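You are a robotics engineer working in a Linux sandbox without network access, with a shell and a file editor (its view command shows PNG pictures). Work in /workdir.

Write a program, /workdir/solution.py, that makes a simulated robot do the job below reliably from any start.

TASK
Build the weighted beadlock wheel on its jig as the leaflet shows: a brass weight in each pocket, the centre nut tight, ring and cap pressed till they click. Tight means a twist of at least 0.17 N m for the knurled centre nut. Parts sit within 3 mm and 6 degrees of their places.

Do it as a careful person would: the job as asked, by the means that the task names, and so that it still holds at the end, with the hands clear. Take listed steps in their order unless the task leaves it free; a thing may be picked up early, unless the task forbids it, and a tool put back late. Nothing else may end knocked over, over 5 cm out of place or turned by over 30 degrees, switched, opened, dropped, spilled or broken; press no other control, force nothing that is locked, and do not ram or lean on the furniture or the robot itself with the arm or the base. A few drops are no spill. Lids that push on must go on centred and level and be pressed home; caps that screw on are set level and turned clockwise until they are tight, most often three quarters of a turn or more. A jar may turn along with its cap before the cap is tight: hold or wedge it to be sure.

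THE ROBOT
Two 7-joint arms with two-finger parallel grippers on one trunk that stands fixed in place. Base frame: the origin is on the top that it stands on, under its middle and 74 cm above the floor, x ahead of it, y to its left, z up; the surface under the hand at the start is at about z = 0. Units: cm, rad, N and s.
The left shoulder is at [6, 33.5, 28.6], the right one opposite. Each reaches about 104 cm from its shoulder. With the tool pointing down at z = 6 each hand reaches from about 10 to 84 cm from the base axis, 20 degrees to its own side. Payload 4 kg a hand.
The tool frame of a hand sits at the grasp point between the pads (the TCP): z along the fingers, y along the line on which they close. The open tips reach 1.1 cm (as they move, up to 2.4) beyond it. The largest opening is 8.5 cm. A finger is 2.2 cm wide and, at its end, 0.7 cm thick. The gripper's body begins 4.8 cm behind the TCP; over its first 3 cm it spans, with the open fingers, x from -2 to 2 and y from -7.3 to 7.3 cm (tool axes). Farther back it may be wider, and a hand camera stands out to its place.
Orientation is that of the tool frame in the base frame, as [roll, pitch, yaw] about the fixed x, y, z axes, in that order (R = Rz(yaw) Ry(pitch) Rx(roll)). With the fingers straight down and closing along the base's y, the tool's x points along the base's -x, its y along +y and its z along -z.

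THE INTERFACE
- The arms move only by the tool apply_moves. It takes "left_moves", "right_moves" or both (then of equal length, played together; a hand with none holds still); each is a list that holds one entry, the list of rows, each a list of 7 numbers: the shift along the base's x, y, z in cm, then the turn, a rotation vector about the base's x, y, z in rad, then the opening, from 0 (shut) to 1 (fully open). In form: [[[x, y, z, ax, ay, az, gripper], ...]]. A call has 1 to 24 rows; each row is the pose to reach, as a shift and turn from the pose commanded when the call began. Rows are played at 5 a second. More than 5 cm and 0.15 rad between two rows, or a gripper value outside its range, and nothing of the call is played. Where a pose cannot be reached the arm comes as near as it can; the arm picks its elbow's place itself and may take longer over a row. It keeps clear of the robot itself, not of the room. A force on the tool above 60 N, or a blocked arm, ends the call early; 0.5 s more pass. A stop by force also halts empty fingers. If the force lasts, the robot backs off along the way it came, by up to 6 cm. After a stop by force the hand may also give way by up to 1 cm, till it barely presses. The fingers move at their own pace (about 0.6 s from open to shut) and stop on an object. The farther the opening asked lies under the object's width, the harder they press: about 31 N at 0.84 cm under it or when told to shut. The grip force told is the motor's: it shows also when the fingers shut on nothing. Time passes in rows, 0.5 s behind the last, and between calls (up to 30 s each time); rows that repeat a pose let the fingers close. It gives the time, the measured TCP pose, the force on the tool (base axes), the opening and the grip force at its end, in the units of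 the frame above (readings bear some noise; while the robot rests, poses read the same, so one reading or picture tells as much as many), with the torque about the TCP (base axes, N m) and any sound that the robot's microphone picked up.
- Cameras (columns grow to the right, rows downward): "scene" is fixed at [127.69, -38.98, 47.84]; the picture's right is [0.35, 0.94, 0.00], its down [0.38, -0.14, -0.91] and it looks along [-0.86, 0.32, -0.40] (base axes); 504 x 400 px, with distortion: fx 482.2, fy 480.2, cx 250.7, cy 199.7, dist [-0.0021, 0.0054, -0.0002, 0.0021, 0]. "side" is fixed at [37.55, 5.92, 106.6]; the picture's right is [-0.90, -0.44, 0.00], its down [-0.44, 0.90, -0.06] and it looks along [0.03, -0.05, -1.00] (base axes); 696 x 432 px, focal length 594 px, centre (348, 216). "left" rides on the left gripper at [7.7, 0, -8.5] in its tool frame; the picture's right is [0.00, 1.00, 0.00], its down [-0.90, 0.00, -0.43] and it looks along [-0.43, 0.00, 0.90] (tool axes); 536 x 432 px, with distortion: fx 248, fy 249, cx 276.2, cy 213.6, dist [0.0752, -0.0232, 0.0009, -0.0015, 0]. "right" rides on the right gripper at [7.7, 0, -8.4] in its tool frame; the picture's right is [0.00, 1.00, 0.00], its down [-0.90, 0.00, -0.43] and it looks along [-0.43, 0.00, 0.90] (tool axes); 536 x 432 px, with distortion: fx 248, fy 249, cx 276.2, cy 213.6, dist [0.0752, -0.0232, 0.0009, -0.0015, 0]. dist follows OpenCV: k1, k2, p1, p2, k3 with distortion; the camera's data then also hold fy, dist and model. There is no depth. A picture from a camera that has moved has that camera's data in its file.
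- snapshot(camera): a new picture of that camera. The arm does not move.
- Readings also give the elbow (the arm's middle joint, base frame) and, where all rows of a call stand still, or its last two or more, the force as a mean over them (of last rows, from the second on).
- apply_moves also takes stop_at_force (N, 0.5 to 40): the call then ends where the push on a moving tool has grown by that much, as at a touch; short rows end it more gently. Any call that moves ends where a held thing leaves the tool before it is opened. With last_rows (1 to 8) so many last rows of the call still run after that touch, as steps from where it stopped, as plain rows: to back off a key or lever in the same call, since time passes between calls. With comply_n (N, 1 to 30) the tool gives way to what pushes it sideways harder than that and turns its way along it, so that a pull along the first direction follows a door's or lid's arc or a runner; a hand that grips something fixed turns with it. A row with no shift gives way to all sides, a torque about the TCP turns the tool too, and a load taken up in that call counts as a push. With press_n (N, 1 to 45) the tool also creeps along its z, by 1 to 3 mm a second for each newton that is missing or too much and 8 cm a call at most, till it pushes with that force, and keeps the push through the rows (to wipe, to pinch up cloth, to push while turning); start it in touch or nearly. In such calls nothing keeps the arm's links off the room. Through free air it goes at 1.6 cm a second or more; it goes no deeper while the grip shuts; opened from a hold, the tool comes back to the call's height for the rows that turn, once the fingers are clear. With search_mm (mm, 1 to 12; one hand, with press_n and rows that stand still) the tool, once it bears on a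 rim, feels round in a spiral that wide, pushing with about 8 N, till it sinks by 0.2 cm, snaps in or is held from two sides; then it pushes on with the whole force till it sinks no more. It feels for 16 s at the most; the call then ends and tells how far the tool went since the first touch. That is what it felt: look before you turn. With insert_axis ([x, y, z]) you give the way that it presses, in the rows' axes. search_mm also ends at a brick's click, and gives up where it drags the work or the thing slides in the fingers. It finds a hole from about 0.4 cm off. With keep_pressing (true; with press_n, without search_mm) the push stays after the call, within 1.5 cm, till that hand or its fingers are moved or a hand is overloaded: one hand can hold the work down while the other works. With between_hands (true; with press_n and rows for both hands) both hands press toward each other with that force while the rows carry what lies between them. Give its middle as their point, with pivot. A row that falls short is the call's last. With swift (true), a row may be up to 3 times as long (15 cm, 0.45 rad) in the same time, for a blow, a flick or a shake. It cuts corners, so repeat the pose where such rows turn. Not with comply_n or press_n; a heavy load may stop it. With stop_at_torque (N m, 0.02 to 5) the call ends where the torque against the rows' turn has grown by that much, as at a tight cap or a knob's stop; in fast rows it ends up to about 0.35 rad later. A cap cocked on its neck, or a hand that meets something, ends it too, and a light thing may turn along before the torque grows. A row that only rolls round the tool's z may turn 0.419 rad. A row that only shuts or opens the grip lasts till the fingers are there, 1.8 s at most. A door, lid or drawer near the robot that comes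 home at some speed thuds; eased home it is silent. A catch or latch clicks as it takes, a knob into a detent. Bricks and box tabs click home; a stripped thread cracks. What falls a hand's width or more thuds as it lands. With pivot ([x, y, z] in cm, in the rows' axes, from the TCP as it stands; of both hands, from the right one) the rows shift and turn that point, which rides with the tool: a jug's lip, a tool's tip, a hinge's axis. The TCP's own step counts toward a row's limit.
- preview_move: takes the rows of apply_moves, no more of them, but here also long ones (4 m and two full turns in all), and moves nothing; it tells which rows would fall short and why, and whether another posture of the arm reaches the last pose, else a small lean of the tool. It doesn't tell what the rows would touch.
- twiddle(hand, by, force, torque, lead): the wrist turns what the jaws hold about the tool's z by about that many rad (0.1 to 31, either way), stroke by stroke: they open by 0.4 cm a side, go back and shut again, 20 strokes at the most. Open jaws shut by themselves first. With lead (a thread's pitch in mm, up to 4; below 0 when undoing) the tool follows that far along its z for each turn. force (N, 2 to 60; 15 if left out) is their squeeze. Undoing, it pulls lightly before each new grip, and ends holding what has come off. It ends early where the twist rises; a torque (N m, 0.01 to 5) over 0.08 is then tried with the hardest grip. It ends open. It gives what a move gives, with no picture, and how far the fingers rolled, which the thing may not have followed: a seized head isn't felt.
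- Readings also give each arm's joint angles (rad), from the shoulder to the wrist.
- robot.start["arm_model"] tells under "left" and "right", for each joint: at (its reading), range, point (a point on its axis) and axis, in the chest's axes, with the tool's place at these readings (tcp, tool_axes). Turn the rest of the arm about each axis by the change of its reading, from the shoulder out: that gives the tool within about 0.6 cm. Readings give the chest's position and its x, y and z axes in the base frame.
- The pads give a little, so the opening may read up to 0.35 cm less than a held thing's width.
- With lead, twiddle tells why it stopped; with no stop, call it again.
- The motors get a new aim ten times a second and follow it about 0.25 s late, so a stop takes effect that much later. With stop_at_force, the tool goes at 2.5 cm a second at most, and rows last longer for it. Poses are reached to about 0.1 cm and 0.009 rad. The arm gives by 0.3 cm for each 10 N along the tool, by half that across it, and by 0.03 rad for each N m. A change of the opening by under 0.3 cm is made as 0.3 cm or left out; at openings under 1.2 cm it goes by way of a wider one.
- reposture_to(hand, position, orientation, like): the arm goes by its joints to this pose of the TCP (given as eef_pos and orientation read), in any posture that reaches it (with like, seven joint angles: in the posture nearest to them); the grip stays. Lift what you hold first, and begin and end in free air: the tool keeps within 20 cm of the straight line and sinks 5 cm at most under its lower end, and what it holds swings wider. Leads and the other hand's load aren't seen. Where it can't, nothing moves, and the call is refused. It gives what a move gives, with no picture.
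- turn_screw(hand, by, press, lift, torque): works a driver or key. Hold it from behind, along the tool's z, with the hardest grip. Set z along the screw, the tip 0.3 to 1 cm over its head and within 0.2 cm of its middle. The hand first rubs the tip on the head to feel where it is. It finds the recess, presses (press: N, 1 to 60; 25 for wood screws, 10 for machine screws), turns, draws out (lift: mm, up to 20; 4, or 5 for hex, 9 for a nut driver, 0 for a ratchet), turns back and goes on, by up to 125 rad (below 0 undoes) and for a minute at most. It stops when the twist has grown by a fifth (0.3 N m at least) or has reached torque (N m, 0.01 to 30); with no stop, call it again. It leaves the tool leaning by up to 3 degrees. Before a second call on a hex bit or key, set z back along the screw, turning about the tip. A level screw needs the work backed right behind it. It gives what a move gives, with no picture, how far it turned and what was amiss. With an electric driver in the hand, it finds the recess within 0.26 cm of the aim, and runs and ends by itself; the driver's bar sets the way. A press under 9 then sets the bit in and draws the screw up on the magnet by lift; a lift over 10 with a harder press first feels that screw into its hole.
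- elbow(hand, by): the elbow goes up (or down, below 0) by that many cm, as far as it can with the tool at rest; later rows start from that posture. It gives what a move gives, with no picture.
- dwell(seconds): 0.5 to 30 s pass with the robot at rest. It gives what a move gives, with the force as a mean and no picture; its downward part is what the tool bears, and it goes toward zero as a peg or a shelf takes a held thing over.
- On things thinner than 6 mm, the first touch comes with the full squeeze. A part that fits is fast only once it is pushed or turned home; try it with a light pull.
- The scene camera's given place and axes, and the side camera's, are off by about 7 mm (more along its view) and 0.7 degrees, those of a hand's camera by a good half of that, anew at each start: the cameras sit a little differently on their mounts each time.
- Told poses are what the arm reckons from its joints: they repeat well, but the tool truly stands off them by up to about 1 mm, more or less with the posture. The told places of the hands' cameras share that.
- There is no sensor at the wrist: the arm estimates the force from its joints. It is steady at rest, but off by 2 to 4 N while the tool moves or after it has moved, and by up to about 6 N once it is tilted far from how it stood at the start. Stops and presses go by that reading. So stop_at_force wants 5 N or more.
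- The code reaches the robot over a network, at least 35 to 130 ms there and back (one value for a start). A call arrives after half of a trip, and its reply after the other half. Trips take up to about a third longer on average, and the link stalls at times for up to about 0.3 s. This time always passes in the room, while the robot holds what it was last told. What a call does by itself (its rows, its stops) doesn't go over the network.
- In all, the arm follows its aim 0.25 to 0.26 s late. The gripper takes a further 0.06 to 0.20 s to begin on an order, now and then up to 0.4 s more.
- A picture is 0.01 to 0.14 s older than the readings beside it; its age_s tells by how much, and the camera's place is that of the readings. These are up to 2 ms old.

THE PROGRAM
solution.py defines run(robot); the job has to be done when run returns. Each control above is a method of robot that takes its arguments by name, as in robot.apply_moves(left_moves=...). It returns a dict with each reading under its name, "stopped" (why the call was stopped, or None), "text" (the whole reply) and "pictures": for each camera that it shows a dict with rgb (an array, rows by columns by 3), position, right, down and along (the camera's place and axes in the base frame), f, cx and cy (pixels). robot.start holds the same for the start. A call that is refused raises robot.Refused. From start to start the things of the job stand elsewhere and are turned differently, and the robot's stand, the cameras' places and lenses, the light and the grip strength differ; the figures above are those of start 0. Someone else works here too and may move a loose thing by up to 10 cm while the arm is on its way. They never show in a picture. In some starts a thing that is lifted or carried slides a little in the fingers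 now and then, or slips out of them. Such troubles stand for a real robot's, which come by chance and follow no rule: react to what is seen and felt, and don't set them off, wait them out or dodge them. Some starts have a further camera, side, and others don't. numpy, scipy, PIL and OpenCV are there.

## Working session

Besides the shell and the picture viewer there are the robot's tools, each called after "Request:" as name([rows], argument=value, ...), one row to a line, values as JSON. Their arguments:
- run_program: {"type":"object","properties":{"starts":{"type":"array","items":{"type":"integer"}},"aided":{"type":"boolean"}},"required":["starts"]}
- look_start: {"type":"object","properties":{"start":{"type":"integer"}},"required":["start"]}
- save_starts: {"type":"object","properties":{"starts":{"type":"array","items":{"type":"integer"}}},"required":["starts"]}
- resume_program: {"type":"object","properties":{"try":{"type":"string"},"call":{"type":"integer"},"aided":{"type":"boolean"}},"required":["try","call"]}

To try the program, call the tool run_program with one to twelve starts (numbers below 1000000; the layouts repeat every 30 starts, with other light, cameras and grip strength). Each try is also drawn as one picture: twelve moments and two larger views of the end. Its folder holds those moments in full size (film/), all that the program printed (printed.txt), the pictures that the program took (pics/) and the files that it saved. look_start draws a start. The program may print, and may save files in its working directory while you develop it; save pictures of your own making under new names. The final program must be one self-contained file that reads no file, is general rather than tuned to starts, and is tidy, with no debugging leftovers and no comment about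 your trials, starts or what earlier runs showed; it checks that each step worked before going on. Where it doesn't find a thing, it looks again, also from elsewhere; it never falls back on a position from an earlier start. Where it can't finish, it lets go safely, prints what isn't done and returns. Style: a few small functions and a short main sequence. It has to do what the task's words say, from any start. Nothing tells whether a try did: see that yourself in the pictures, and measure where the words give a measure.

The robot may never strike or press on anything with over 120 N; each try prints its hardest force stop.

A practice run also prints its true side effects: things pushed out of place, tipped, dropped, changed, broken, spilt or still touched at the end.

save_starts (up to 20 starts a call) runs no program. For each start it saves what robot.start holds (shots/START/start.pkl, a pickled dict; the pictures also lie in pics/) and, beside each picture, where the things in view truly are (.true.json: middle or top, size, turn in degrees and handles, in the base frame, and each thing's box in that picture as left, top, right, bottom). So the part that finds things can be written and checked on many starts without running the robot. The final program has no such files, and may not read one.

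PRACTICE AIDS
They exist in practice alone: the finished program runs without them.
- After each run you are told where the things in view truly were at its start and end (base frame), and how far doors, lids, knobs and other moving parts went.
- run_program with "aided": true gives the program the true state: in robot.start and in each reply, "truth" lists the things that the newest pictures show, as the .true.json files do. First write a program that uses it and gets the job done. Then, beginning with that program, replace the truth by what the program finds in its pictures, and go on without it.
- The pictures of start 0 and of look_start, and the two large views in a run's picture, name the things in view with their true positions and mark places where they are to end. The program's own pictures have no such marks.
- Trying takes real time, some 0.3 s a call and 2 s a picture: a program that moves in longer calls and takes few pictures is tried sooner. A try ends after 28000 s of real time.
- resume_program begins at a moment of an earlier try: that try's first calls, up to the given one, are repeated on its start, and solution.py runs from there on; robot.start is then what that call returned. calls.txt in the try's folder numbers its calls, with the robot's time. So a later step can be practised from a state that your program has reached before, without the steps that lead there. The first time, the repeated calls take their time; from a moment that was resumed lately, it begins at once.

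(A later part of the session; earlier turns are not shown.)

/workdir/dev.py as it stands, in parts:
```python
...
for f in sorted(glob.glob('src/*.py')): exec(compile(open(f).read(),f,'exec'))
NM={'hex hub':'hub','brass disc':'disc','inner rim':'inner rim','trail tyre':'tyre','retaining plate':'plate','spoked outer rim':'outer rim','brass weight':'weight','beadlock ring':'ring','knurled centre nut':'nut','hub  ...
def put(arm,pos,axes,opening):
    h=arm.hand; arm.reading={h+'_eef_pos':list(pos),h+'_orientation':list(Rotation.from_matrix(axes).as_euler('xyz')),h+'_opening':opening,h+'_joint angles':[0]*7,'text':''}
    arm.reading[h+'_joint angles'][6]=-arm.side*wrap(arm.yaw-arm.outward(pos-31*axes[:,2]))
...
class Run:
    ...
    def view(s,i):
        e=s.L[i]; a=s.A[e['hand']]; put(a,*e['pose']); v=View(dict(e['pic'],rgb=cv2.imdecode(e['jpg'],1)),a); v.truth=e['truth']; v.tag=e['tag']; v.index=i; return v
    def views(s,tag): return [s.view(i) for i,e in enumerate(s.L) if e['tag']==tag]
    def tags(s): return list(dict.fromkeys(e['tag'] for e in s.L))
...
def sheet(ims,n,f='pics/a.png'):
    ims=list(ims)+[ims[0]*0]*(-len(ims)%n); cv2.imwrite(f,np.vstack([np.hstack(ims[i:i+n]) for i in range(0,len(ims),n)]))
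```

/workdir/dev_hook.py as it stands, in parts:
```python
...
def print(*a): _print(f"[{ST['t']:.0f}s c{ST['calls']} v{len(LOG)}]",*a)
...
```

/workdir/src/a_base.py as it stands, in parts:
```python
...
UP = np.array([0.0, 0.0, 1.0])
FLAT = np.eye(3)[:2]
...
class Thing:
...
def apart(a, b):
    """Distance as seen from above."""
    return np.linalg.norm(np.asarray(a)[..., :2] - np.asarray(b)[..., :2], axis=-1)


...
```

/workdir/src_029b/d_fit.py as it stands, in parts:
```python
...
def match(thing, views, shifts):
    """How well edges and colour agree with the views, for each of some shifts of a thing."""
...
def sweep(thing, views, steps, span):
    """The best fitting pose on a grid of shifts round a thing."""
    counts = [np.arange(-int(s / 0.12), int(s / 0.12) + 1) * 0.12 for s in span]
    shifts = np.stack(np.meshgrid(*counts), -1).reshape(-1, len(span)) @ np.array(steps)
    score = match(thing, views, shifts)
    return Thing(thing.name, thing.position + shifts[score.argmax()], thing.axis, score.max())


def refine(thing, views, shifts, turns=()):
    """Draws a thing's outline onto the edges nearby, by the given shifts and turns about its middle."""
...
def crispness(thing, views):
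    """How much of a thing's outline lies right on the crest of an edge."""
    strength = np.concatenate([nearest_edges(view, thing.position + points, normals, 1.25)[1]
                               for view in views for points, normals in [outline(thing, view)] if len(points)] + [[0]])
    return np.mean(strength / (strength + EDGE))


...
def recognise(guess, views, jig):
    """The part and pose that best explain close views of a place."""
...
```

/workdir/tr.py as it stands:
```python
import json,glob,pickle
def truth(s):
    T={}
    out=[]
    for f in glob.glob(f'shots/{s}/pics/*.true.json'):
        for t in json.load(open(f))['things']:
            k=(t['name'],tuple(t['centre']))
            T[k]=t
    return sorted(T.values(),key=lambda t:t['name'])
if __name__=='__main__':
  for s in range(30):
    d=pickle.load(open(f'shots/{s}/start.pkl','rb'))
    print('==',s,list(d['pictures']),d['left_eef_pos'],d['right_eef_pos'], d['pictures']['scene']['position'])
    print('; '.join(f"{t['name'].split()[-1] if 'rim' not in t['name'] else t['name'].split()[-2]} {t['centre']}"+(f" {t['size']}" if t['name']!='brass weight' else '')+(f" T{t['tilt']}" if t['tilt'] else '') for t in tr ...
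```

View /workdir/runs/030_start199/film.png

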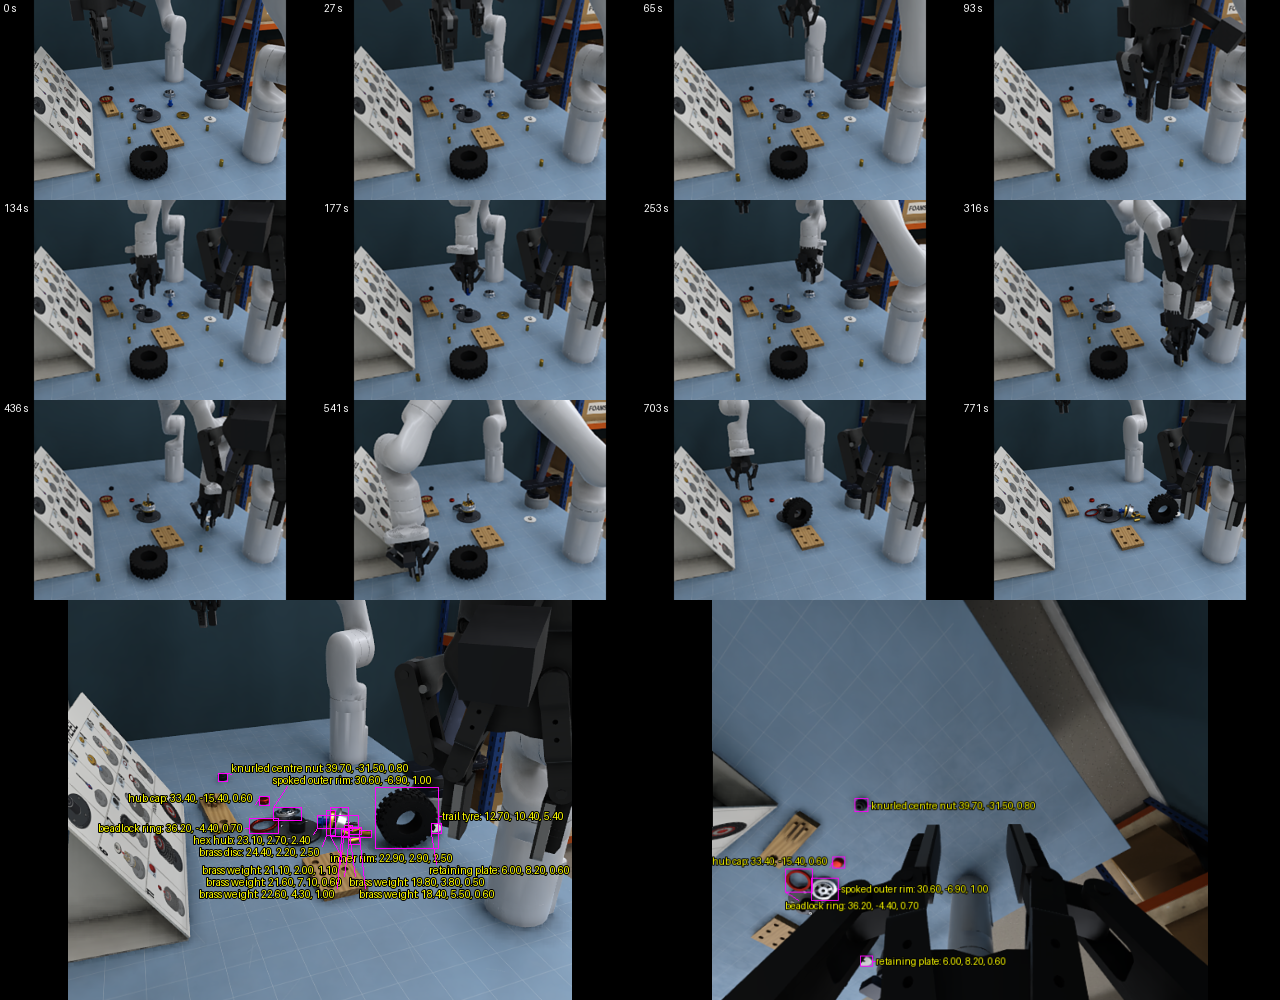

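```bash
cd /workdir && grep -h "press_n': \(22\|28\|35\|42\)" runs/0{25,29,30}_*/log.txt | cut -c1-200; ls runs/030_start199/ runs/030_start199/film; cat runs/030_start199/printed.txt | head
```

```text
[870s c428 v114]     ~  l {'press_n': 22} [45.12, -4.52, 11.29] F [-3.8, 5.6, 21.8] ['heard: snap'] 
[995s c502 v126]     ~  r {'press_n': 22} [30.52, -14.93, 11.36] F [-3.2, -3.3, 23.4] ['heard: snap'] 
[1472s c653 v160]     ~  l {'press_n': 28} [30.79, -15.55, 12.48] F [-3.4, 3.5, 29.1] [] 
[1607s c739 v165]     ~  r {'press_n': 28} [30.61, -15.04, 12.43] F [-5.4, -3.3, 28.0] [] 
[1731s c819 v170]     ~  r {'press_n': 28} [30.7, -14.95, 12.45] F [-2.8, -3.2, 28.1] [] 
[1854s c898 v175]     ~  r {'press_n': 28} [30.67, -14.98, 12.44] F [-1.1, -4.5, 28.1] [] 
[1982s c979 v180]     ~  r {'press_n': 28} [30.56, -14.95, 12.43] F [-4.9, -2.5, 27.7] [] 
[2108s c1059 v185]     ~  r {'press_n': 28} [30.68, -14.92, 12.41] F [-4.7, -0.7, 27.9] [] 
[813s c427 v110]     ~  l {'press_n': 22} [45.13, -4.57, 11.31] F [-3.1, 3.9, 22.5] ['heard: snap'] 
[973s c502 v129]     ~  r {'press_n': 22} [30.58, 0.09, 11.34] F [-3.2, -4.5, 23.5] ['heard: snap'] 
[1226s c606 v140]     ~  l {'press_n': 22} [20.54, -15.21, 11.24] F [-3.4, 2.7, 21.1] ['heard: snap'] 
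[828s c483 v112]     ~  r {'press_n': 22} [20.46, 0.12, 11.26] F [0.2, -4.2, 23.1] ['heard: snap'] 
[709s c450 v110]     ~  r {'press_n': 22} [30.5, 0.01, 11.22] F [-4.0, -1.8, 23.3] ['heard: snap'] 
[995s c599 v147]     ~  l {'press_n': 22} [25.49, 5.0, 11.24] F [-2.2, 4.2, 21.8] ['heard: snap'] 
[821s c523 v120]     ~  l {'press_n': 22} [20.39, -5.12, 11.27] F [-0.9, 3.7, 22.6] ['heard: snap'] 
[731s c445 v110]     ~  r {'press_n': 22} [30.49, 0.17, 11.3] F [2.0, -5.0, 23.0] ['heard: snap'] 
[683s c464 v118]     ~  l {'press_n': 22} [45.07, -4.59, 11.29] F [-4.8, 3.4, 21.7] ['heard: snap'] 
[908s c560 v129]     ~  r {'press_n': 22} [25.53, -4.91, 11.3] F [0.4, -3.1, 22.8] ['heard: snap'] 
[725s c459 v112]     ~  r {'press_n': 22} [30.65, -10.01, 11.3] F [-3.7, -3.5, 22.1] ['heard: snap'] 
[814s c462 v126]     ~  r {'press_n': 22} [30.55, -9.96, 11.29] F [-5.0, -2.3, 20.6] ['heard: snap'] 
[872s c533 v132]     ~  l {'press_n': 22} [25.61, 4.81, 11.28] F [-1.1, 2.1, 21.9] ['heard: snap'] 
[707s c438 v110]     ~  r {'press_n': 22} [30.53, -9.95, 11.3] F [-2.4, 0.5, 23.3] ['heard: snap'] 
[730s c445 v110]     ~  r {'press_n': 22} [30.21, 0.38, 8.17] F [-8.7, 1.2, 19.4] [] 
[741s c450 v110]     ~  r {'press_n': 28} [30.61, -0.09, 5.27] F [-0.2, 0.5, 0.2] [] 
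[753s c454 v110]     ~  r {'press_n': 35} [30.64, -0.1, 4.93] F [0.5, 0.4, -0.6] [] 
[763s c458 v110]     ~  r {'press_n': 42} [30.61, -0.12, 4.9] F [-1.0, 0.1, 0.1] [] 
[677s c415 v108]     ~  l {'press_n': 22} [25.63, -5.04, 10.95] F [-0.5, 2.1, 16.2] ['heard: snap'] 
[719s c439 v106]     ~  r {'press_n': 22} [30.65, -19.94, 11.32] F [-2.1, -1.0, 21.6] ['heard: snap'] 
[1118s c692 v177]     ~  r {'press_n': 22} [30.59, 0.14, 11.25] F [-3.0, -3.4, 21.7] ['heard: snap'] 
[882s c529 v135]     ~  r {'press_n': 22} [30.57, 0.13, 11.28] F [-2.7, -2.1, 21.1] ['heard: snap'] 
[1660s c938 v274]     ~  r {'press_n': 22} [25.52, -9.83, 11.29] F [-2.7, -3.4, 22.3] ['heard: snap'] 
runs/030_start199/:
calls.txt
film
film.png
log.txt
map.npz
pics
printed.txt
solution.py
views.pkl

runs/030_start199/film:
00_0s.png
01_27s.png
02_65s.png
03_93s.png
04_134s.png
05_177s.png
06_253s.png
07_316s.png
08_436s.png
09_541s.png
10_703s.png
11_771s.png
```

```bash
cd /workdir && cat > t1.py <<'EOF'
exec(open('dev.py').read())
R=Run('runs/030_start199')
for i in range(88,110):
    e=R.L[i]; print(i,e['tag'][:18],round(e['time']),e['hand'][0],e['pose'][0],[(NM[t['name']],t['centre'],t['tilt']) for t in e['truth'] if NM[t['name']] in('hub','tyre','plate','outer rim','inner rim')])
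ims=[cv2.resize(R.view(i).rgb[:,:,::-1],None,fx=.8,fy=.8) for i in (99,100,101,102,103,104)]
sheet(ims,3)
EOF
python3 t1.py | cut -c1-290; sed -n '384,420p' runs/030_start199/calls.txt | tr '\n' ';'
```

```text
88 inhand weight 549 l [30.65 -1.6  13.19] [('hub', [30.5, 0.0, 6.1], 0), ('inner rim', [30.5, 0.0, 4.9], 0), ('tyre', [39.0, 26.8, 1.9], 0), ('plate', [9.2, 10.4, 0.6], 0), ('outer rim', [32.2, -7.4, 0.6], 0)]
89 pockets 571 l [30.33  7.59 12.98] [('hub', [30.5, 0.0, 6.1], 0), ('inner rim', [30.5, 0.0, 4.9], 0), ('tyre', [39.0, 26.8, 1.9], 0), ('plate', [9.2, 10.4, 0.6], 0), ('outer rim', [32.2, -7.4, 0.6], 0)]
90 close plate 90 9.3 584 r [ 8.42 10.09  9.06] [('hub', [30.5, 0.0, 6.1], 0), ('inner rim', [30.5, 0.0, 4.9], 0), ('tyre', [39.0, 26.8, 1.9], 0), ('plate', [9.2, 10.4, 0.6], 0), ('outer rim', [32.2, -7.4, 0.6], 0)]
91 close plate 90 9.3 589 r [10.18  9.91  9.01] [('hub', [30.5, 0.0, 6.1], 0), ('inner rim', [30.5, 0.0, 4.9], 0), ('tyre', [39.0, 26.8, 1.9], 0), ('plate', [9.2, 10.4, 0.6], 0), ('outer rim', [32.2, -7.4, 0.6], 0)]
92 hover plate 592 r [ 9.33 10.4   6.85] [('hub', [30.5, 0.0, 6.1], 0), ('inner rim', [30.5, 0.0, 4.9], 0), ('tyre', [39.0, 26.8, 1.9], 0), ('plate', [9.2, 10.4, 0.6], 0), ('outer rim', [32.2, -7.4, 0.6], 0)]
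93 inhand plate 596 r [ 9.3  10.39  2.86] [('hub', [30.5, 0.0, 6.1], 0), ('inner rim', [30.5, 0.0, 4.9], 0), ('tyre', [39.0, 26.8, 1.9], 0), ('plate', [9.3, 10.4, 0.6], 0), ('outer rim', [32.2, -7.4, 0.6], 0)]
94 inhand plate 600 r [30.64 -0.05 14.83] [('hub', [30.5, 0.0, 6.1], 0), ('inner rim', [30.5, 0.0, 4.9], 0), ('tyre', [39.0, 26.8, 1.9], 0), ('plate', [30.6, 0.0, 12.5], 0), ('outer rim', [32.2, -7.4, 0.6], 0)]
95 close tyre 95 39.2 622 l [39.05 27.38  8.93] [('hub', [30.5, 0.0, 6.1], 0), ('inner rim', [30.5, 0.0, 4.9], 0), ('tyre', [39.0, 26.8, 1.9], 0), ('plate', [30.5, -0.1, 7.2], 0), ('outer rim', [32.2, -7.4, 0.6], 0)]
96 close tyre 95 39.2 626 l [38.77 25.77  9.07] [('hub', [30.5, 0.0, 6.1], 0), ('inner rim', [30.5, 0.0, 4.9], 0), ('tyre', [39.0, 26.8, 1.9], 0), ('plate', [30.5, -0.1, 7.2], 0), ('outer rim', [32.2, -7.4, 0.6], 0)]
97 hover tyre 630 l [39.82 30.38  9.12] [('hub', [30.5, 0.0, 6.1], 0), ('inner rim', [30.5, 0.0, 4.9], 0), ('tyre', [39.0, 26.8, 1.9], 0), ('plate', [30.5, -0.1, 7.2], 0), ('outer rim', [32.2, -7.4, 0.6], 0)]
98 inhand tyre 634 l [39.75 30.46  5.1 ] [('hub', [30.5, 0.0, 6.1], 0), ('inner rim', [30.5, 0.0, 4.9], 0), ('tyre', [39.0, 26.8, 1.9], 0), ('plate', [30.5, -0.1, 7.2], 0), ('outer rim', [32.2, -7.4, 0.6], 0)]
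99 inhand tyre 639 l [33.61  2.12 16.96] [('hub', [30.5, 0.0, 6.1], 0), ('inner rim', [30.5, 0.0, 4.9], 0), ('tyre', [30.6, -0.1, 13.8], 0), ('plate', [30.5, -0.1, 7.2], 0), ('outer rim', [32.2, -7.4, 0.6], 0)]
100 close outer rim 10 662 l [32.92 -6.6  12.92] [('hub', [30.5, 0.0, 6.1], 0), ('inner rim', [30.5, -0.1, 4.9], 0), ('tyre', [30.4, 0.0, 6.3], 0), ('plate', [30.5, 0.0, 7.2], 0), ('outer rim', [32.2, -7.4, 0.6], 0)]
101 close outer rim 10 667 l [31.28 -7.64 13.02] [('hub', [30.5, 0.0, 6.1], 0), ('inner rim', [30.5, -0.1, 4.9], 0), ('tyre', [30.4, 0.0, 6.3], 0), ('plate', [30.5, 0.0, 7.2], 0), ('outer rim', [32.2, -7.4, 0.6], 0)]
102 hover outer rim 671 l [32.21 -7.44  6.37] [('hub', [30.5, 0.0, 6.1], 0), ('inner rim', [30.5, -0.1, 4.9], 0), ('tyre', [30.4, 0.0, 6.3], 0), ('plate', [30.5, 0.0, 7.2], 0), ('outer rim', [32.2, -7.4, 0.6], 0)]
103 inhand outer rim 678 l [32.21 -7.39  2.39] [('hub', [30.5, 0.0, 6.1], 0), ('inner rim', [30.5, -0.1, 4.9], 0), ('tyre', [30.4, 0.0, 6.3], 0), ('plate', [30.5, 0.0, 7.2], 0), ('outer rim', [32.2, -7.4, 0.7], 1)]
104 inhand outer rim 681 l [30.58 -0.03 14.23] [('hub', [29.7, 4.2, 4.7], 74), ('inner rim', [30.0, 3.1, 4.3], 74), ('tyre', [29.2, 6.9, 5.3], 90), ('plate', [29.4, 5.8, 5.2], 73), ('outer rim', [30.5, 0.0, 12.5], 2)]
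105 close ring 105 44. 698 r [ 43.78 -16.52   8.96] [('hub', [29.7, 4.2, 4.7], 74), ('inner rim', [30.0, 3.1, 4.3], 74), ('tyre', [29.2, 6.9, 5.3], 90), ('plate', [29.4, 5.8, 5.2], 73), ('outer rim', [29.7, 0.0, 5.7], 68)]
106 close ring 105 44. 703 r [ 44.5  -18.25   9.05] [('hub', [29.7, 4.2, 4.7], 74), ('inner rim', [30.0, 3.1, 4.3], 74), ('tyre', [29.2, 6.9, 5.3], 90), ('plate', [29.4, 5.8, 5.2], 73), ('outer rim', [29.7, 0.0, 5.7], 68)]
107 hover ring 705 r [ 44.42 -17.12   8.25] [('hub', [29.7, 4.2, 4.7], 74), ('inner rim', [30.0, 3.1, 4.3], 74), ('tyre', [29.2, 6.9, 5.3], 90), ('plate', [29.4, 5.8, 5.2], 73), ('outer rim', [29.7, 0.0, 5.7], 68)]
108 inhand ring 710 r [ 44.39 -17.14   4.29] [('hub', [29.7, 4.2, 4.7], 74), ('inner rim', [30.0, 3.1, 4.3], 74), ('tyre', [29.2, 6.9, 5.3], 90), ('plate', [29.4, 5.8, 5.2], 73), ('outer rim', [29.7, 0.0, 5.7], 68)]
109 inhand ring 715 r [30.7  -0.07 14.07] [('hub', [29.7, 4.2, 4.7], 74), ('inner rim', [30.0, 3.1, 4.3], 74), ('tyre', [29.2, 6.9, 5.3], 90), ('plate', [29.4, 5.8, 5.2], 73), ('outer rim', [29.7, 0.0, 5.7], 68)]
384 639.1 s snapshot;385 640.5 s apply_moves;386 641.3 s apply_moves;387 642.0 s apply_moves;388 642.8 s apply_moves;389 648.2 s apply_moves;390 649.5 s apply_moves;391 650.3 s apply_moves;392 651.7 s apply_moves;393 652.4 s apply_moves;394 654.0 s apply_moves;395 654.8 s apply_moves;396 657.1 s apply_moves;397 658.1 s apply_moves;398 659.6 s apply_moves;399 662.4 s apply_moves;400 662.5 s snapshot;401 667.2 s apply_moves;402 667.2 s snapshot;403 671.4 s apply_moves;404 671.4 s snapshot;405 672.3 s apply_moves;406 674.0 s apply_moves;407 674.8 s apply_moves;408 675.6 s apply_moves;409 676.3 s apply_moves;410 678.0 s apply_moves;411 678.1 s snapshot;412 679.5 s apply_moves;413 680.9 s apply_moves;414 680.9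 s snapshot;415 682.4 s apply_moves;416 683.1 s apply_moves;417 686.5 s apply_moves;418 687.5 s apply_moves;419 688.8 s apply_moves;420 694.3 s apply_moves;
```

View /workdir/pics/a.png

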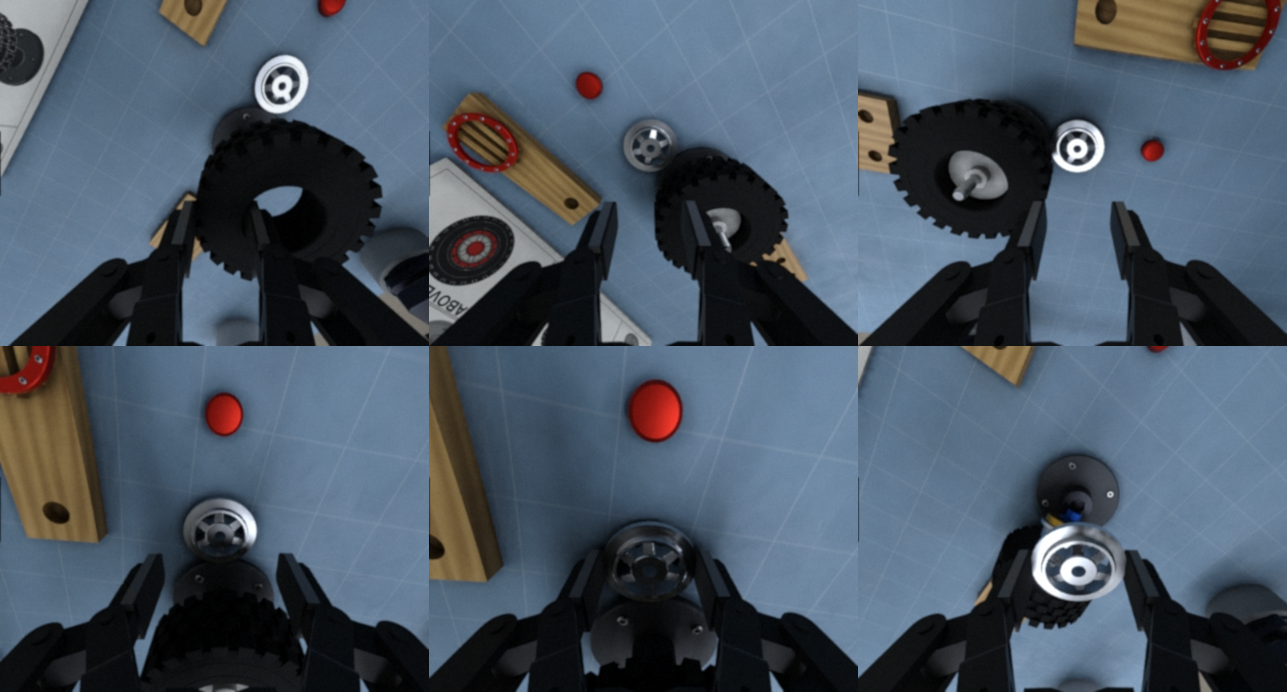

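```bash
cd /workdir && grep -n "== disc" -A14 runs/030_start188/log.txt | cut -c1-330 | head -24; grep -h "would meet\|out of reach" runs/0{25,29,30}_*/log.txt | grep -v "10.02, -20" | cut -c1-300 | head
```

```text
13:[197s c102 v37] == disc
14-[217s c107 v37]     ~ POSTURE left [1.848, 0.73, 0.281, 1.616, 0.087, 0.761, -1.415] [7.97, -19.55, 8.52]
15-[225s c111 v39]   inspect disc[ 10.25 -20.25] -> disc[ 10.07 -20.42   0.  ] q0.68 err[-0.03 -0.02 -0.06]
16-[229s c112 v39]     ~  l  [10.07, -20.38, 17.66] F [-0.3, 0.8, 0.7] ['left hand out of reach, approached as far as the arm can: row 13 (row 13: the arm would meet the other arm; short by 1.2 cm and 0.0 rad)'] [1.304, 0.672, -0.332, 1.368, 0.223, 1.136, 1.124]
17-[229s c112 v39] Trying again, as the left arm found no way to [ 10. -20.   6.].
18:[229s c112 v39] == disc
19-[238s c116 v41]   inspect disc[ 10.07 -20.42] -> disc[ 10.07 -20.41   0.  ] q0.69 err[-0.03 -0.01 -0.06]
20-[250s c124 v43]   sight -0.15 q0.63 err[-0.09 -0.04 -0.06] o4.93
21-[251s c125 v43]   picked left rel-1.3 tilt0 off0 gap1.1 o4.93 load disc[0.03 0.   2.28] ax[ 0. -0. -1.] q0.00
22-[253s c126 v43]     ~  l  [10.01, -20.3, 10.55] F [-1.3, -0.3, -0.2] ['left hand out of reach, approached as far as the arm can: row 1 (row 1: the arm would meet the other arm; short by 0.9 cm and 0.0 rad)'] [1.431, 0.733, -0.101, 1.468, 0.079, 0.944, 1.239]
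23-[253s c126 v43] Trying again, as the left arm found no way to [30. 10. 14.].
24-[253s c127 v43]     ~  l  [10.02, -20.3, 10.53] F [-0.8, 0.0, -0.5] ['left hand out of reach, approached as far as the arm can: row 1 (row 1: the arm would meet the other arm; short by 1.4 cm and 0.0 rad)'] [1.431, 0.735, -0.101, 1.466, 0.079, 0.946, 1.239]
25-[254s c128 v43]     ~  l  [10.02, -20.29, 10.5] F [-0.8, 0.1, -0.5] ['left hand out of reach, approached as far as the arm can: row 1 (row 1: the arm would meet the other arm; short by 1.4 cm and 0.0 rad)'] [1.431, 0.735, -0.101, 1.466, 0.079, 0.946, 1.239]
26-[255s c129 v43]     ~  l  [10.02, -20.3, 10.51] F [-0.8, 0.1, -0.6] ['left hand out of reach, approached as far as the arm can: row 1 (row 1: the arm would meet the other arm; short by 1.4 cm and 0.0 rad)'] [1.431, 0.735, -0.101, 1.466, 0.079, 0.946, 1.239]
27-[256s c130 v43]     ~  l  [10.02, -20.3, 10.51] F [-0.8, 0.1, -0.5] ['left hand out of reach, approached as far as the arm can: row 1 (row 1: the arm would meet the other arm; short by 2.8 cm and 0.0 rad)'] [1.431, 0.735, -0.101, 1.466, 0.079, 0.946, 1.239]
28-[256s c130 v43] Trying again, as the left arm found no way to [20. -6.  7.].
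29-[257s c131 v43]     ~  l  [10.02, -20.3, 10.51] F [-0.8, 0.1, -0.6] ['left hand out of reach, approached as far as the arm can: row 1 (row 1: the arm would meet the other arm; short by 1.4 cm and 0.0 rad)'] [1.431, 0.735, -0.101, 1.466, 0.079, 0.946, 1.239]
30-[258s c132 v43]     ~  l  [10.02, -20.3, 10.51] F [-0.8, 0.1, -0.6] ['left hand out of reach, approached as far as the arm can: row 1 (row 1: the arm would meet the other arm; short by 1.4 cm and 0.0 rad)'] [1.431, 0.735, -0.101, 1.466, 0.079, 0.946, 1.239]
31-[258s c133 v43]     ~  l  [10.02, -20.3, 10.51] F [-0.8, 0.0, -0.6] ['left hand out of reach, approached as far as the arm can: row 1 (row 1: the arm would meet the other arm; short by 1.4 cm and 0.0 rad)'] [1.431, 0.735, -0.101, 1.466, 0.079, 0.946, 1.239]
32-[259s c134 v43]     ~  l  [10.02, -20.3, 10.51] F [-0.9, 0.1, -0.6] ['left hand out of reach, approached as far as the arm can: row 1 (row 1: the arm would meet the other arm; short by 2.8 cm and 0.0 rad)'] [1.431, 0.735, -0.101, 1.466, 0.079, 0.946, 1.239]
[482s c204 v58]     ~  r  [6.8, 17.68, 35.04] F [-0.9, -0.3, 0.4] ['right hand out of reach, approached as far as the arm can: row 10 (row 10: the arm would meet the other arm; short by 2.4 cm and 0.122 rad)'] [1.951, 0.534, 0.752, 1.107, -0.349, 1.628, 1.178]
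[517s c216 v60]     ~  l  [31.58, -18.83, 29.01] F [-0.7, -0.4, 1.1] ['left hand out of reach, approached as far as the arm can: row 1 (row 1: the arm would meet the other arm; short by 2.8 cm and 0.052 rad)'] [0.895, 0.735, -0.527, 0.916, 0.346, 1.566, -0.194]
[1546s c681 v153]     ~  l  [4.74, -20.41, 12.8] F [-1.0, -1.2, 0.8] ['left hand out of reach, approached as far as the arm can: row 2 (row 2: the arm would meet the other arm; short by 1.2 cm and 0.0 rad)'] [1.463, 0.71, -0.216, 1.445, 0.162, 1.0, -1.299]
[1547s c682 v153]     ~  l  [4.75, -20.4, 12.91] F [-1.3, -1.2, 0.9] ['left hand out of reach, approached as far as the arm can: row 1 (row 1: the arm would meet the other arm; short by 0.8 cm and 0.0 rad)'] [1.463, 0.71, -0.218, 1.443, 0.162, 1.004, -1.299]
[1548s c683 v153]     ~  l  [4.75, -20.41, 12.91] F [-1.1, -1.3, 0.8] ['left hand out of reach, approached as far as the arm can: row 1 (row 1: the arm would meet the other arm; short by 0.8 cm and 0.0 rad)'] [1.463, 0.71, -0.218, 1.443, 0.162, 1.004, -1.299]
[1549s c684 v153]     ~  l  [4.75, -20.41, 12.91] F [-1.2, -1.3, 0.8] ['left hand out of reach, approached as far as the arm can: row 1 (row 1: the arm would meet the other arm; short by 0.8 cm and 0.0 rad)'] [1.463, 0.71, -0.218, 1.443, 0.162, 1.004, -1.299]
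[229s c112 v39]     ~  l  [10.07, -20.38, 17.66] F [-0.3, 0.8, 0.7] ['left hand out of reach, approached as far as the arm can: row 13 (row 13: the arm would meet the other arm; short by 1.2 cm and 0.0 rad)'] [1.304, 0.672, -0.332, 1.368, 0.223, 1.136, 1.124]
[253s c126 v43]     ~  l  [10.01, -20.3, 10.55] F [-1.3, -0.3, -0.2] ['left hand out of reach, approached as far as the arm can: row 1 (row 1: the arm would meet the other arm; short by 0.9 cm and 0.0 rad)'] [1.431, 0.733, -0.101, 1.468, 0.079, 0.944, 1.239]
```

```bash
cd /workdir && cat > t1.py <<'EOF'
exec(open('dev.py').read())
R=Run('runs/030_start200'); R2=Run('runs/030_start188')
ims=[cv2.resize(R.view(i).rgb[:,:,::-1],None,fx=.8,fy=.8) for i in (137,138)]+[cv2.resize(cv2.imread(f),(429,346)) for f in sorted(glob.glob('runs/030_start200/film/*'))[-1:]+sorted(glob.glob('runs/030_start188/film/*'))[-3:]]
sheet(ims,3)
print([ (t['name'],t['centre'],t['size'],t['yaw']) for t in R.L[138]['truth'] if t['name'] in('weight block','leaflet')])
for i in range(36,43): e=R2.L[i]; put(R2.A[e['hand']],*e['pose']); print(i,e['tag'],e['hand'],e['pose'][0],R2.A[e['hand']].yaw,R2.A[e['hand']].tilt)
EOF
python3 t1.py
```

```text
[]
36 inhand hub right [30.59  9.92 13.14] 1.0510045926851146 0.0009999999999998892
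37 close disc 37 10.25 -20.25 0.00 left [  7.97 -19.55   8.52] -0.2883986567652547 -0.25299999999999967
38 close disc 37 10.25 -20.25 0.00 left [ 12.42 -19.26   8.6 ] -2.69764143411233 -0.24999999999999978
39 close disc 39 10.07 -20.42 0.00 left [ 12.27 -19.39   8.53] -2.694609057955226 -0.248
40 close disc 39 10.07 -20.42 0.00 left [ 10.64 -20.45   9.09] -0.001132061435226742 0.2439999999999998
41 hover disc left [ 10.08 -20.37   6.25] -2.789 -0.0
42 inhand disc left [ 10.04 -20.32   2.28] -2.7919928146666964 -0.002000000000000002
```

View /workdir/pics/a.png

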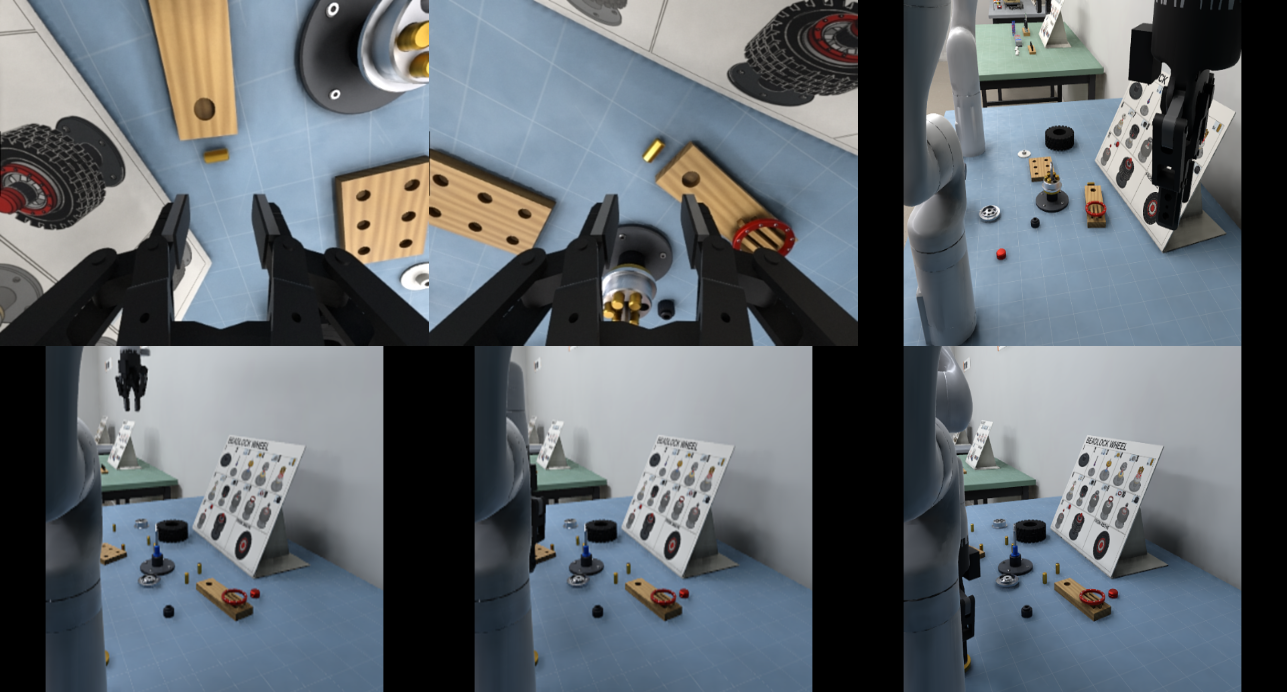

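```bash
cd /workdir && grep -c "Trying" runs/030_*/log.txt; grep -v "POSTURE\|sight\|~" runs/030_start208/log.txt | cut -c1-170 | sed -n '5,75p'
```

```text
runs/030_start188/log.txt:6
runs/030_start193/log.txt:0
runs/030_start194/log.txt:0
runs/030_start196/log.txt:1
runs/030_start198/log.txt:0
runs/030_start199/log.txt:0
runs/030_start200/log.txt:8
runs/030_start201/log.txt:0
runs/030_start203/log.txt:0
runs/030_start206/log.txt:4
runs/030_start207/log.txt:3
runs/030_start208/log.txt:3
[162s c80 v34]   inspect weight[ 29.75 -11.  ] -> weight[ 29.65 -10.95   0.8 ] q0.46 err[-0.05  0.05  0.  ]
[172s c90 v36]   picked right rel-0.5 tilt0 off0 gap1.1 o1.08 load weight[-0.03  0.    3.81] ax[ 0.  0. -1.] q0.00
[182s c95 v36]   put down weight[ 32. -18.   0.] q0.00
[182s c95 v36] == hub
[190s c99 v38]   inspect hub[35.25 -4.75] -> hub[35.53 -4.67  0.  ] q0.30 err[-0.07  0.03  0.  ]
[201s c109 v40]   picked right rel0.0 tilt0 off0 gap1.1 o1.36 load hub[0.01 0.   3.65] ax[ 0. -0. -1.] q0.00
[221s c119 v41] == disc
[244s c126 v43]   inspect disc[ 13.75 -20.75] -> disc[ 13.72 -20.9    0.  ] q0.61 err[-0.08  0.   -0.06]
[256s c131 v45]   inspect weight[ 14.03 -18.52] -> weight[ 13.63 -18.62   0.52] ax[ 0.86 -0.51  0.  ] q0.22 err[-17.43  -1.18  -0.58]
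[262s c135 v47]   inspect outer rim[ 25.5  -23.75] -> outer rim[ 25.42 -23.84   0.  ] q0.50 err[-0.08 -0.04  0.01]
[274s c145 v49]   picked left rel0.0 tilt0 off0 gap1.1 o5.68 load outer rim[-0.01  0.    2.37] ax[-0.   -0.01 -1.  ] q0.00
[286s c150 v49]   put down outer rim[40.  2.  0.] q0.00
[300s c155 v51]   inspect disc[ 13.71 -20.88] -> disc[ 13.71 -20.87   0.  ] q0.60 err[-0.09  0.03 -0.06]
[309s c160 v53]   inspect weight[ 15.18 -19.25] -> weight[ 13.66 -18.58   0.52] ax[ 0.84 -0.54  0.  ] q0.20 err[-17.42  -1.17  -0.58]
[329s c166 v55]   inspect nut[ 20.25 -34.  ] -> nut[ 20.18 -33.85   0.  ] q0.55 err[-0.02 -0.05 -0.04]
[359s c179 v57]   picked left rel-0.3 tilt-0.2 off0 gap1.1 o2.4 load nut[-0.29  0.    2.6 ] ax[ 0.2  -0.   -0.98] q0.00
[370s c184 v57]   put down nut[ 16. -14.   0.] q0.00
[379s c189 v59]   inspect disc[ 13.71 -20.87] -> disc[ 13.71 -20.9    0.  ] q0.55 err[-0.09  0.   -0.06]
[391s c194 v61]   inspect weight[ 14.76 -18.87] -> weight[ 14.13 -18.79   0.52] ax[ 0.77 -0.64  0.  ] q0.21 err[-17.02  -1.49  -0.58]
[401s c199 v63]   inspect disc[ 13.72 -20.91] -> disc[ 13.72 -20.9    0.  ] q0.64 err[-0.08  0.   -0.06]
[408s c203 v65]   inspect weight[ 13.58 -21.18] -> weight[ 13.71 -21.13   0.52] ax[-0.11 -0.99  0.  ] q0.32 err[-18.42  -4.22  -0.58]
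[416s c207 v67]   inspect nut[ 15.94 -14.07] -> nut[ 15.95 -14.06   0.  ] q0.51 err[-0.05 -0.06 -0.04]
[428s c217 v69]   picked left rel0.0 tilt0 off0 gap1.1 o2.4 load nut[-0.03  0.    2.55] ax[-0.    0.01 -1.  ] q0.00
[437s c222 v69]   put down nut[ 16. -14.   0.] q0.00
[446s c227 v71]   inspect disc[ 13.73 -20.89] -> disc[ 13.7  -20.89   0.  ] q0.58 err[-0.1   0.01 -0.06]
[454s c231 v73]   inspect weight[ 13.63 -21.15] -> weight[ 13.63 -21.15   0.52] ax[-0.09 -1.    0.  ] q0.35 err[-18.46  -4.24  -0.58]
[462s c235 v75]   inspect nut[ 16. -14.] -> nut[ 16.04 -14.04   0.  ] q0.53 err[-0.06 -0.04 -0.04]
[473s c245 v77]   picked left rel0.0 tilt0 off0 gap1.1 o2.36 load nut[-0.04  0.    2.64] ax[ 0.  0. -1.] q0.00
[481s c250 v77]   put down nut[ 16. -14.   0.] q0.00
[494s c255 v79]   inspect disc[ 13.75 -20.89] -> disc[ 13.72 -20.88   0.  ] q0.64 err[-0.08  0.02 -0.06]
[502s c259 v81]   inspect weight[ 13.46 -21.04] -> weight[ 13.6  -21.22   0.52] ax[ 0.01 -1.    0.  ] q0.24 err[-18.38  -4.32  -0.58]
[509s c263 v83]   inspect nut[ 16. -14.] -> nut[ 15.97 -14.05   0.  ] q0.52 err[-0.03 -0.05 -0.04]
[519s c271 v85]   picked left rel0.0 tilt0 off0 gap1.1 o2.36 load nut[-0.01  0.    2.56] ax[ 0.  0. -1.] q0.00
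[527s c276 v85]   put down nut[ 16. -14.   0.] q0.00
[536s c281 v87]   inspect disc[ 13.75 -20.9 ] -> disc[ 13.72 -20.9    0.  ] q0.58 err[-0.08 -0.   -0.06]
[544s c285 v89]   inspect weight[ 13.67 -21.16] -> weight[ 13.69 -21.16   0.52] ax[-0.02 -1.    0.  ] q0.35 err[-18.33  -4.26  -0.58]
[552s c289 v91]   inspect nut[ 16. -14.] -> nut[ 16.   -14.04   0.  ] q0.53 err[ 0.   -0.04 -0.04]
[563s c299 v93]   picked left rel0.0 tilt0 off0 gap1.1 o2.36 load nut[-0.07  0.    2.55] ax[ 0.  0. -1.] q0.00
[572s c304 v93]   put down nut[ 16. -14.   0.] q0.00
[584s c309 v95]   inspect disc[ 13.75 -20.88] -> disc[ 13.75 -20.91   0.  ] q0.62 err[-0.05 -0.01 -0.06]
[592s c313 v97]   inspect weight[ 13.44 -21.04] -> weight[ 13.58 -21.2    0.52] ax[ 0.04 -1.    0.  ] q0.27 err[-18.38  -4.3   -0.58]
[599s c317 v99]   inspect nut[ 16. -14.] -> nut[ 15.96 -13.95   0.  ] q0.52 err[-0.04 -0.05 -0.04]
[610s c327 v101]   picked left rel0.0 tilt0 off0 gap1.1 o2.36 load nut[0.03 0.   2.54] ax[ 0.01 -0.   -1.  ] q0.00
[619s c332 v101]   put down nut[ 16. -14.   0.] q0.00
[619s c332 v101] Trying again, as the disc could not be brought into a good grip.
[619s c332 v101] == disc
[628s c337 v103]   inspect disc[ 13.77 -20.89] -> disc[ 13.72 -20.91   0.  ] q0.62 err[-0.08 -0.01 -0.06]
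[636s c341 v105]   inspect weight[ 13.59 -21.12] -> weight[ 13.6  -21.23   0.52] ax[ 0.02 -1.    0.  ] q0.30 err[-18.38  -4.33  -0.58]
[643s c345 v107]   inspect nut[ 16. -14.] -> nut[ 16.02 -13.99   0.  ] q0.53 err[-0.08 -0.09 -0.04]
[654s c355 v109]   picked left rel0.0 tilt0 off0 gap1.1 o2.36 load nut[-0.05  0.    2.62] ax[ 0.  0. -1.] q0.00
[663s c360 v109]   put down nut[ 16. -14.   0.] q0.00
[672s c365 v111]   inspect disc[ 13.75 -20.9 ] -> disc[ 13.74 -20.92   0.  ] q0.64 err[-0.06 -0.02 -0.06]
[679s c369 v113]   inspect weight[ 13.5  -21.08] -> weight[ 13.62 -21.25   0.52] ax[ 0.03 -1.    0.  ] q0.20 err[-18.34  -4.35  -0.58]
[686s c373 v115]   inspect nut[ 16. -14.] -> nut[ 15.91 -13.99   0.  ] q0.54 err[-0.09 -0.09 -0.04]
[699s c383 v117]   picked left rel0.0 tilt0 off0 gap1.1 o2.36 load nut[-0.01  0.    2.59] ax[-0. -0. -1.] q0.00
[708s c388 v117]   put down nut[ 16. -14.   0.] q0.00
[720s c393 v119]   inspect disc[ 13.75 -20.91] -> disc[ 13.75 -20.91   0.  ] q0.65 err[-0.05 -0.01 -0.06]
[727s c397 v121]   inspect weight[ 13.62 -21.2 ] -> weight[ 13.6  -21.16   0.52] ax[-0.09 -1.    0.  ] q0.34 err[-18.5   -4.25  -0.58]
[734s c401 v123]   inspect nut[ 16. -14.] -> nut[ 15.9  -14.03   0.  ] q0.52 err[-0.   -0.03 -0.04]
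[746s c411 v125]   picked left rel0.0 tilt0 off0 gap1.1 o2.36 load nut[0.   0.   2.62] ax[ 0. -0. -1.] q0.00
[755s c416 v125]   put down nut[ 16. -14.   0.] q0.00
[764s c421 v127]   inspect disc[ 13.74 -20.9 ] -> disc[ 13.72 -20.91   0.  ] q0.66 err[-0.08 -0.01 -0.06]
[771s c425 v129]   inspect weight[ 13.45 -21.07] -> weight[ 13.65 -21.23   0.52] ax[ 0. -1.  0.] q0.29 err[-18.35  -4.33  -0.58]
[778s c429 v131]   inspect nut[ 16. -14.] -> nut[ 15.99 -13.99   0.  ] q0.52 err[-0.01 -0.09 -0.04]
[790s c439 v133]   picked left rel0.0 tilt0 off0 gap1.1 o2.36 load nut[-0.04  0.    2.61] ax[ 0.  0. -1.] q0.00
[799s c444 v133]   put down nut[ 16. -14.   0.] q0.00
[811s c449 v135]   inspect disc[ 13.77 -20.91] -> disc[ 13.72 -20.91   0.  ] q0.65 err[-0.08 -0.01 -0.06]
[818s c453 v137]   inspect weight[ 13.63 -21.18] -> weight[ 13.73 -21.18   0.52] ax[-0.1  -0.99  0.  ] q0.34 err[-18.38  -4.27  -0.58]
[825s c457 v139]   inspect nut[ 16. -14.] -> nut[ 15.97 -13.96   0.  ] q0.52 err[-0.03 -0.06 -0.04]
[836s c467 v141]   picked left rel0.0 tilt0 off0 gap1.1 o2.32 load nut[0.02 0.   2.57] ax[-0.  0. -1.] q0.00
[840s c470 v141] Trying again, as the nut slipped out of the fingers.
```

```bash
cd /workdir && cat > t1.py <<'EOF'
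exec(open('dev.py').read())
from tr import truth
for L in range(30):
    T=truth(L); d=[t for t in T if t['name']=='brass disc']
    for w in T:
        if w['name']=='brass weight' and w['centre'][2]>1.3: print('layout',L,w['centre'],'disc' if d and apart(w['centre'],d[0]['centre'])<3 else '',end='; ')
print()
for d in sorted(glob.glob('runs/0[23][02359]_start*')):
    try: R=Run(d)
    except Exception: continue
    out=[]
    for tag in [t for t in R.tags() if t.startswith('close disc')][:3]:
        V=R.views(tag)
        if len(V)<2 or not V[0].truth: continue
        p=np.array([float(x) for x in tag.split()[-3:]]); t=recognise(Thing('disc',p),V,R.A['left'].jig)
        if t.quality<0.2: continue
        w=refine(sweep(Thing('weight',t.position+0.7*UP),V,FLAT,(2.4,2.4)),V,FLAT)
        true=any(x['name']=='brass weight' and apart(x['centre'],w.position)<0.5 for x in V[0].truth)
        out.append(f"{'T' if true else 'f'} q{w.quality:.2f} c{crispness(w,V):.2f} each{[round(match(w,[v],np.zeros((1,3)))[0],2).item() for v in V]}")
    if out: print(d[5:],out)
EOF
timeout 560 python3 -u t1.py
```

```text
layout 0 [48.1, -3.6, 1.9] ; layout 3 [22.6, 1.1, 1.9] ; layout 5 [30.0, -7.2, 1.9] ; layout 6 [26.4, -7.4, 1.9] ; layout 6 [26.4, -13.2, 1.9] ; layout 9 [17.6, -2.4, 1.8] disc; layout 10 [48.7, -7.1, 1.9] ; layout 12 [31.8, 2.0, 1.9] ; layout 15 [27.9, -8.8, 1.9] ; layout 16 [26.0, 8.5, 1.9] ; layout 17 [54.7, -7.5, 1.8] disc; layout 17 [44.7, -1.3, 1.9] ; layout 20 [28.7, -1.9, 1.9] ; layout 21 [23.6, -1.0, 1.9] ; layout 22 [29.8, -7.7, 1.8] disc; layout 25 [20.3, -9.2, 1.8] disc; layout 28 [29.7, -11.0, 1.9] ; layout 29 [33.2, -0.2, 1.9] ; layout 29 [30.3, 3.2, 1.9] ; 
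020_start30 ['f q0.16 c0.09 each[0.12, 0.14, 0.18]']
020_start54 ['f q0.18 c0.12 each[0.21, 0.14]']
020_start7 ['f q0.16 c0.07 each[0.1, 0.24, 0.13]']
022_start10 ['f q0.20 c0.14 each[0.21, 0.17]']
022_start12 ['f q0.21 c0.16 each[0.16, 0.24]']
022_start13 ['f q0.24 c0.17 each[0.2, 0.27]']
022_start14 ['f q0.17 c0.12 each[0.13, 0.19]']
022_start15 ['f q0.24 c0.18 each[0.26, 0.2]']
022_start9 ['T q0.53 c0.47 each[0.59, 0.44]', 'T q0.53 c0.48 each[0.58, 0.44]', 'f q0.24 c0.18 each[0.29, 0.18]']
025_start120 ['f q0.20 c0.15 each[0.26, 0.14]']
025_start121 ['f q0.26 c0.17 each[0.27, 0.22]']
025_start123 ['f q0.24 c0.19 each[0.27, 0.19]']
025_start130 ['f q0.21 c0.18 each[0.22, 0.19]']
025_start142 ['T q0.47 c0.41 each[0.34, 0.54]', 'T q0.46 c0.41 each[0.56, 0.32]', 'f q0.24 c0.18 each[0.25, 0.21]']
025_start144 ['f q0.17 c0.14 each[0.23, 0.11]', 'f q0.24 c0.18 each[0.27, 0.18]']
029_start123 ['f q0.22 c0.13 each[0.25, 0.17]']
029_start124 ['f q0.16 c0.11 each[0.14, 0.16]']
029_start126 ['f q0.13 c0.06 each[0.12, 0.13]', 'f q0.19 c0.13 each[0.21, 0.17]']
029_start152 ['f q0.23 c0.16 each[0.26, 0.18]']
029_start157 ['f q0.09 c0.10 each[0.14, 0.04]', 'f q0.22 c0.15 each[0.24, 0.18]']
029_start161 ['f q0.22 c0.17 each[0.23, 0.2]']
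029_start167 ['T q0.43 c0.31 each[0.25, 0.59]', 'f q0.25 c0.21 each[0.2, 0.29]']
029_start175 ['T q0.49 c0.38 each[0.51, 0.42]', 'f q0.22 c0.15 each[0.17, 0.27]']
030_start188 ['f q0.24 c0.17 each[0.32, 0.16]', 'f q0.13 c0.07 each[0.13, 0.12]']
030_start193 ['f q0.19 c0.18 each[0.17, 0.19]']
030_start194 ['f q0.17 c0.14 each[0.14, 0.19]']
030_start196 ['f q0.21 c0.11 each[0.2, 0.2]']
030_start198 ['f q0.19 c0.12 each[0.14, 0.23]', 'f q0.22 c0.18 each[0.27, 0.16]']
030_start199 ['f q0.20 c0.15 each[0.22, 0.17]']
030_start200 ['f q0.22 c0.17 each[0.19, 0.23]', 'f q0.19 c0.16 each[0.24, 0.14]']
030_start201 ['f q0.21 c0.16 each[0.15, 0.26]']
030_start203 ['f q0.19 c0.14 each[0.18, 0.2]']
030_start206 ['f q0.14 c0.15 each[0.1, 0.08]']
030_start207 ['f q0.23 c0.17 each[0.16, 0.29]']
030_start208 ['f q0.17 c0.08 each[0.13, 0.2]', 'f q0.22 c0.15 each[0.15, 0.27]', 'f q0.22 c0.15 each[0.25, 0.18]']
```

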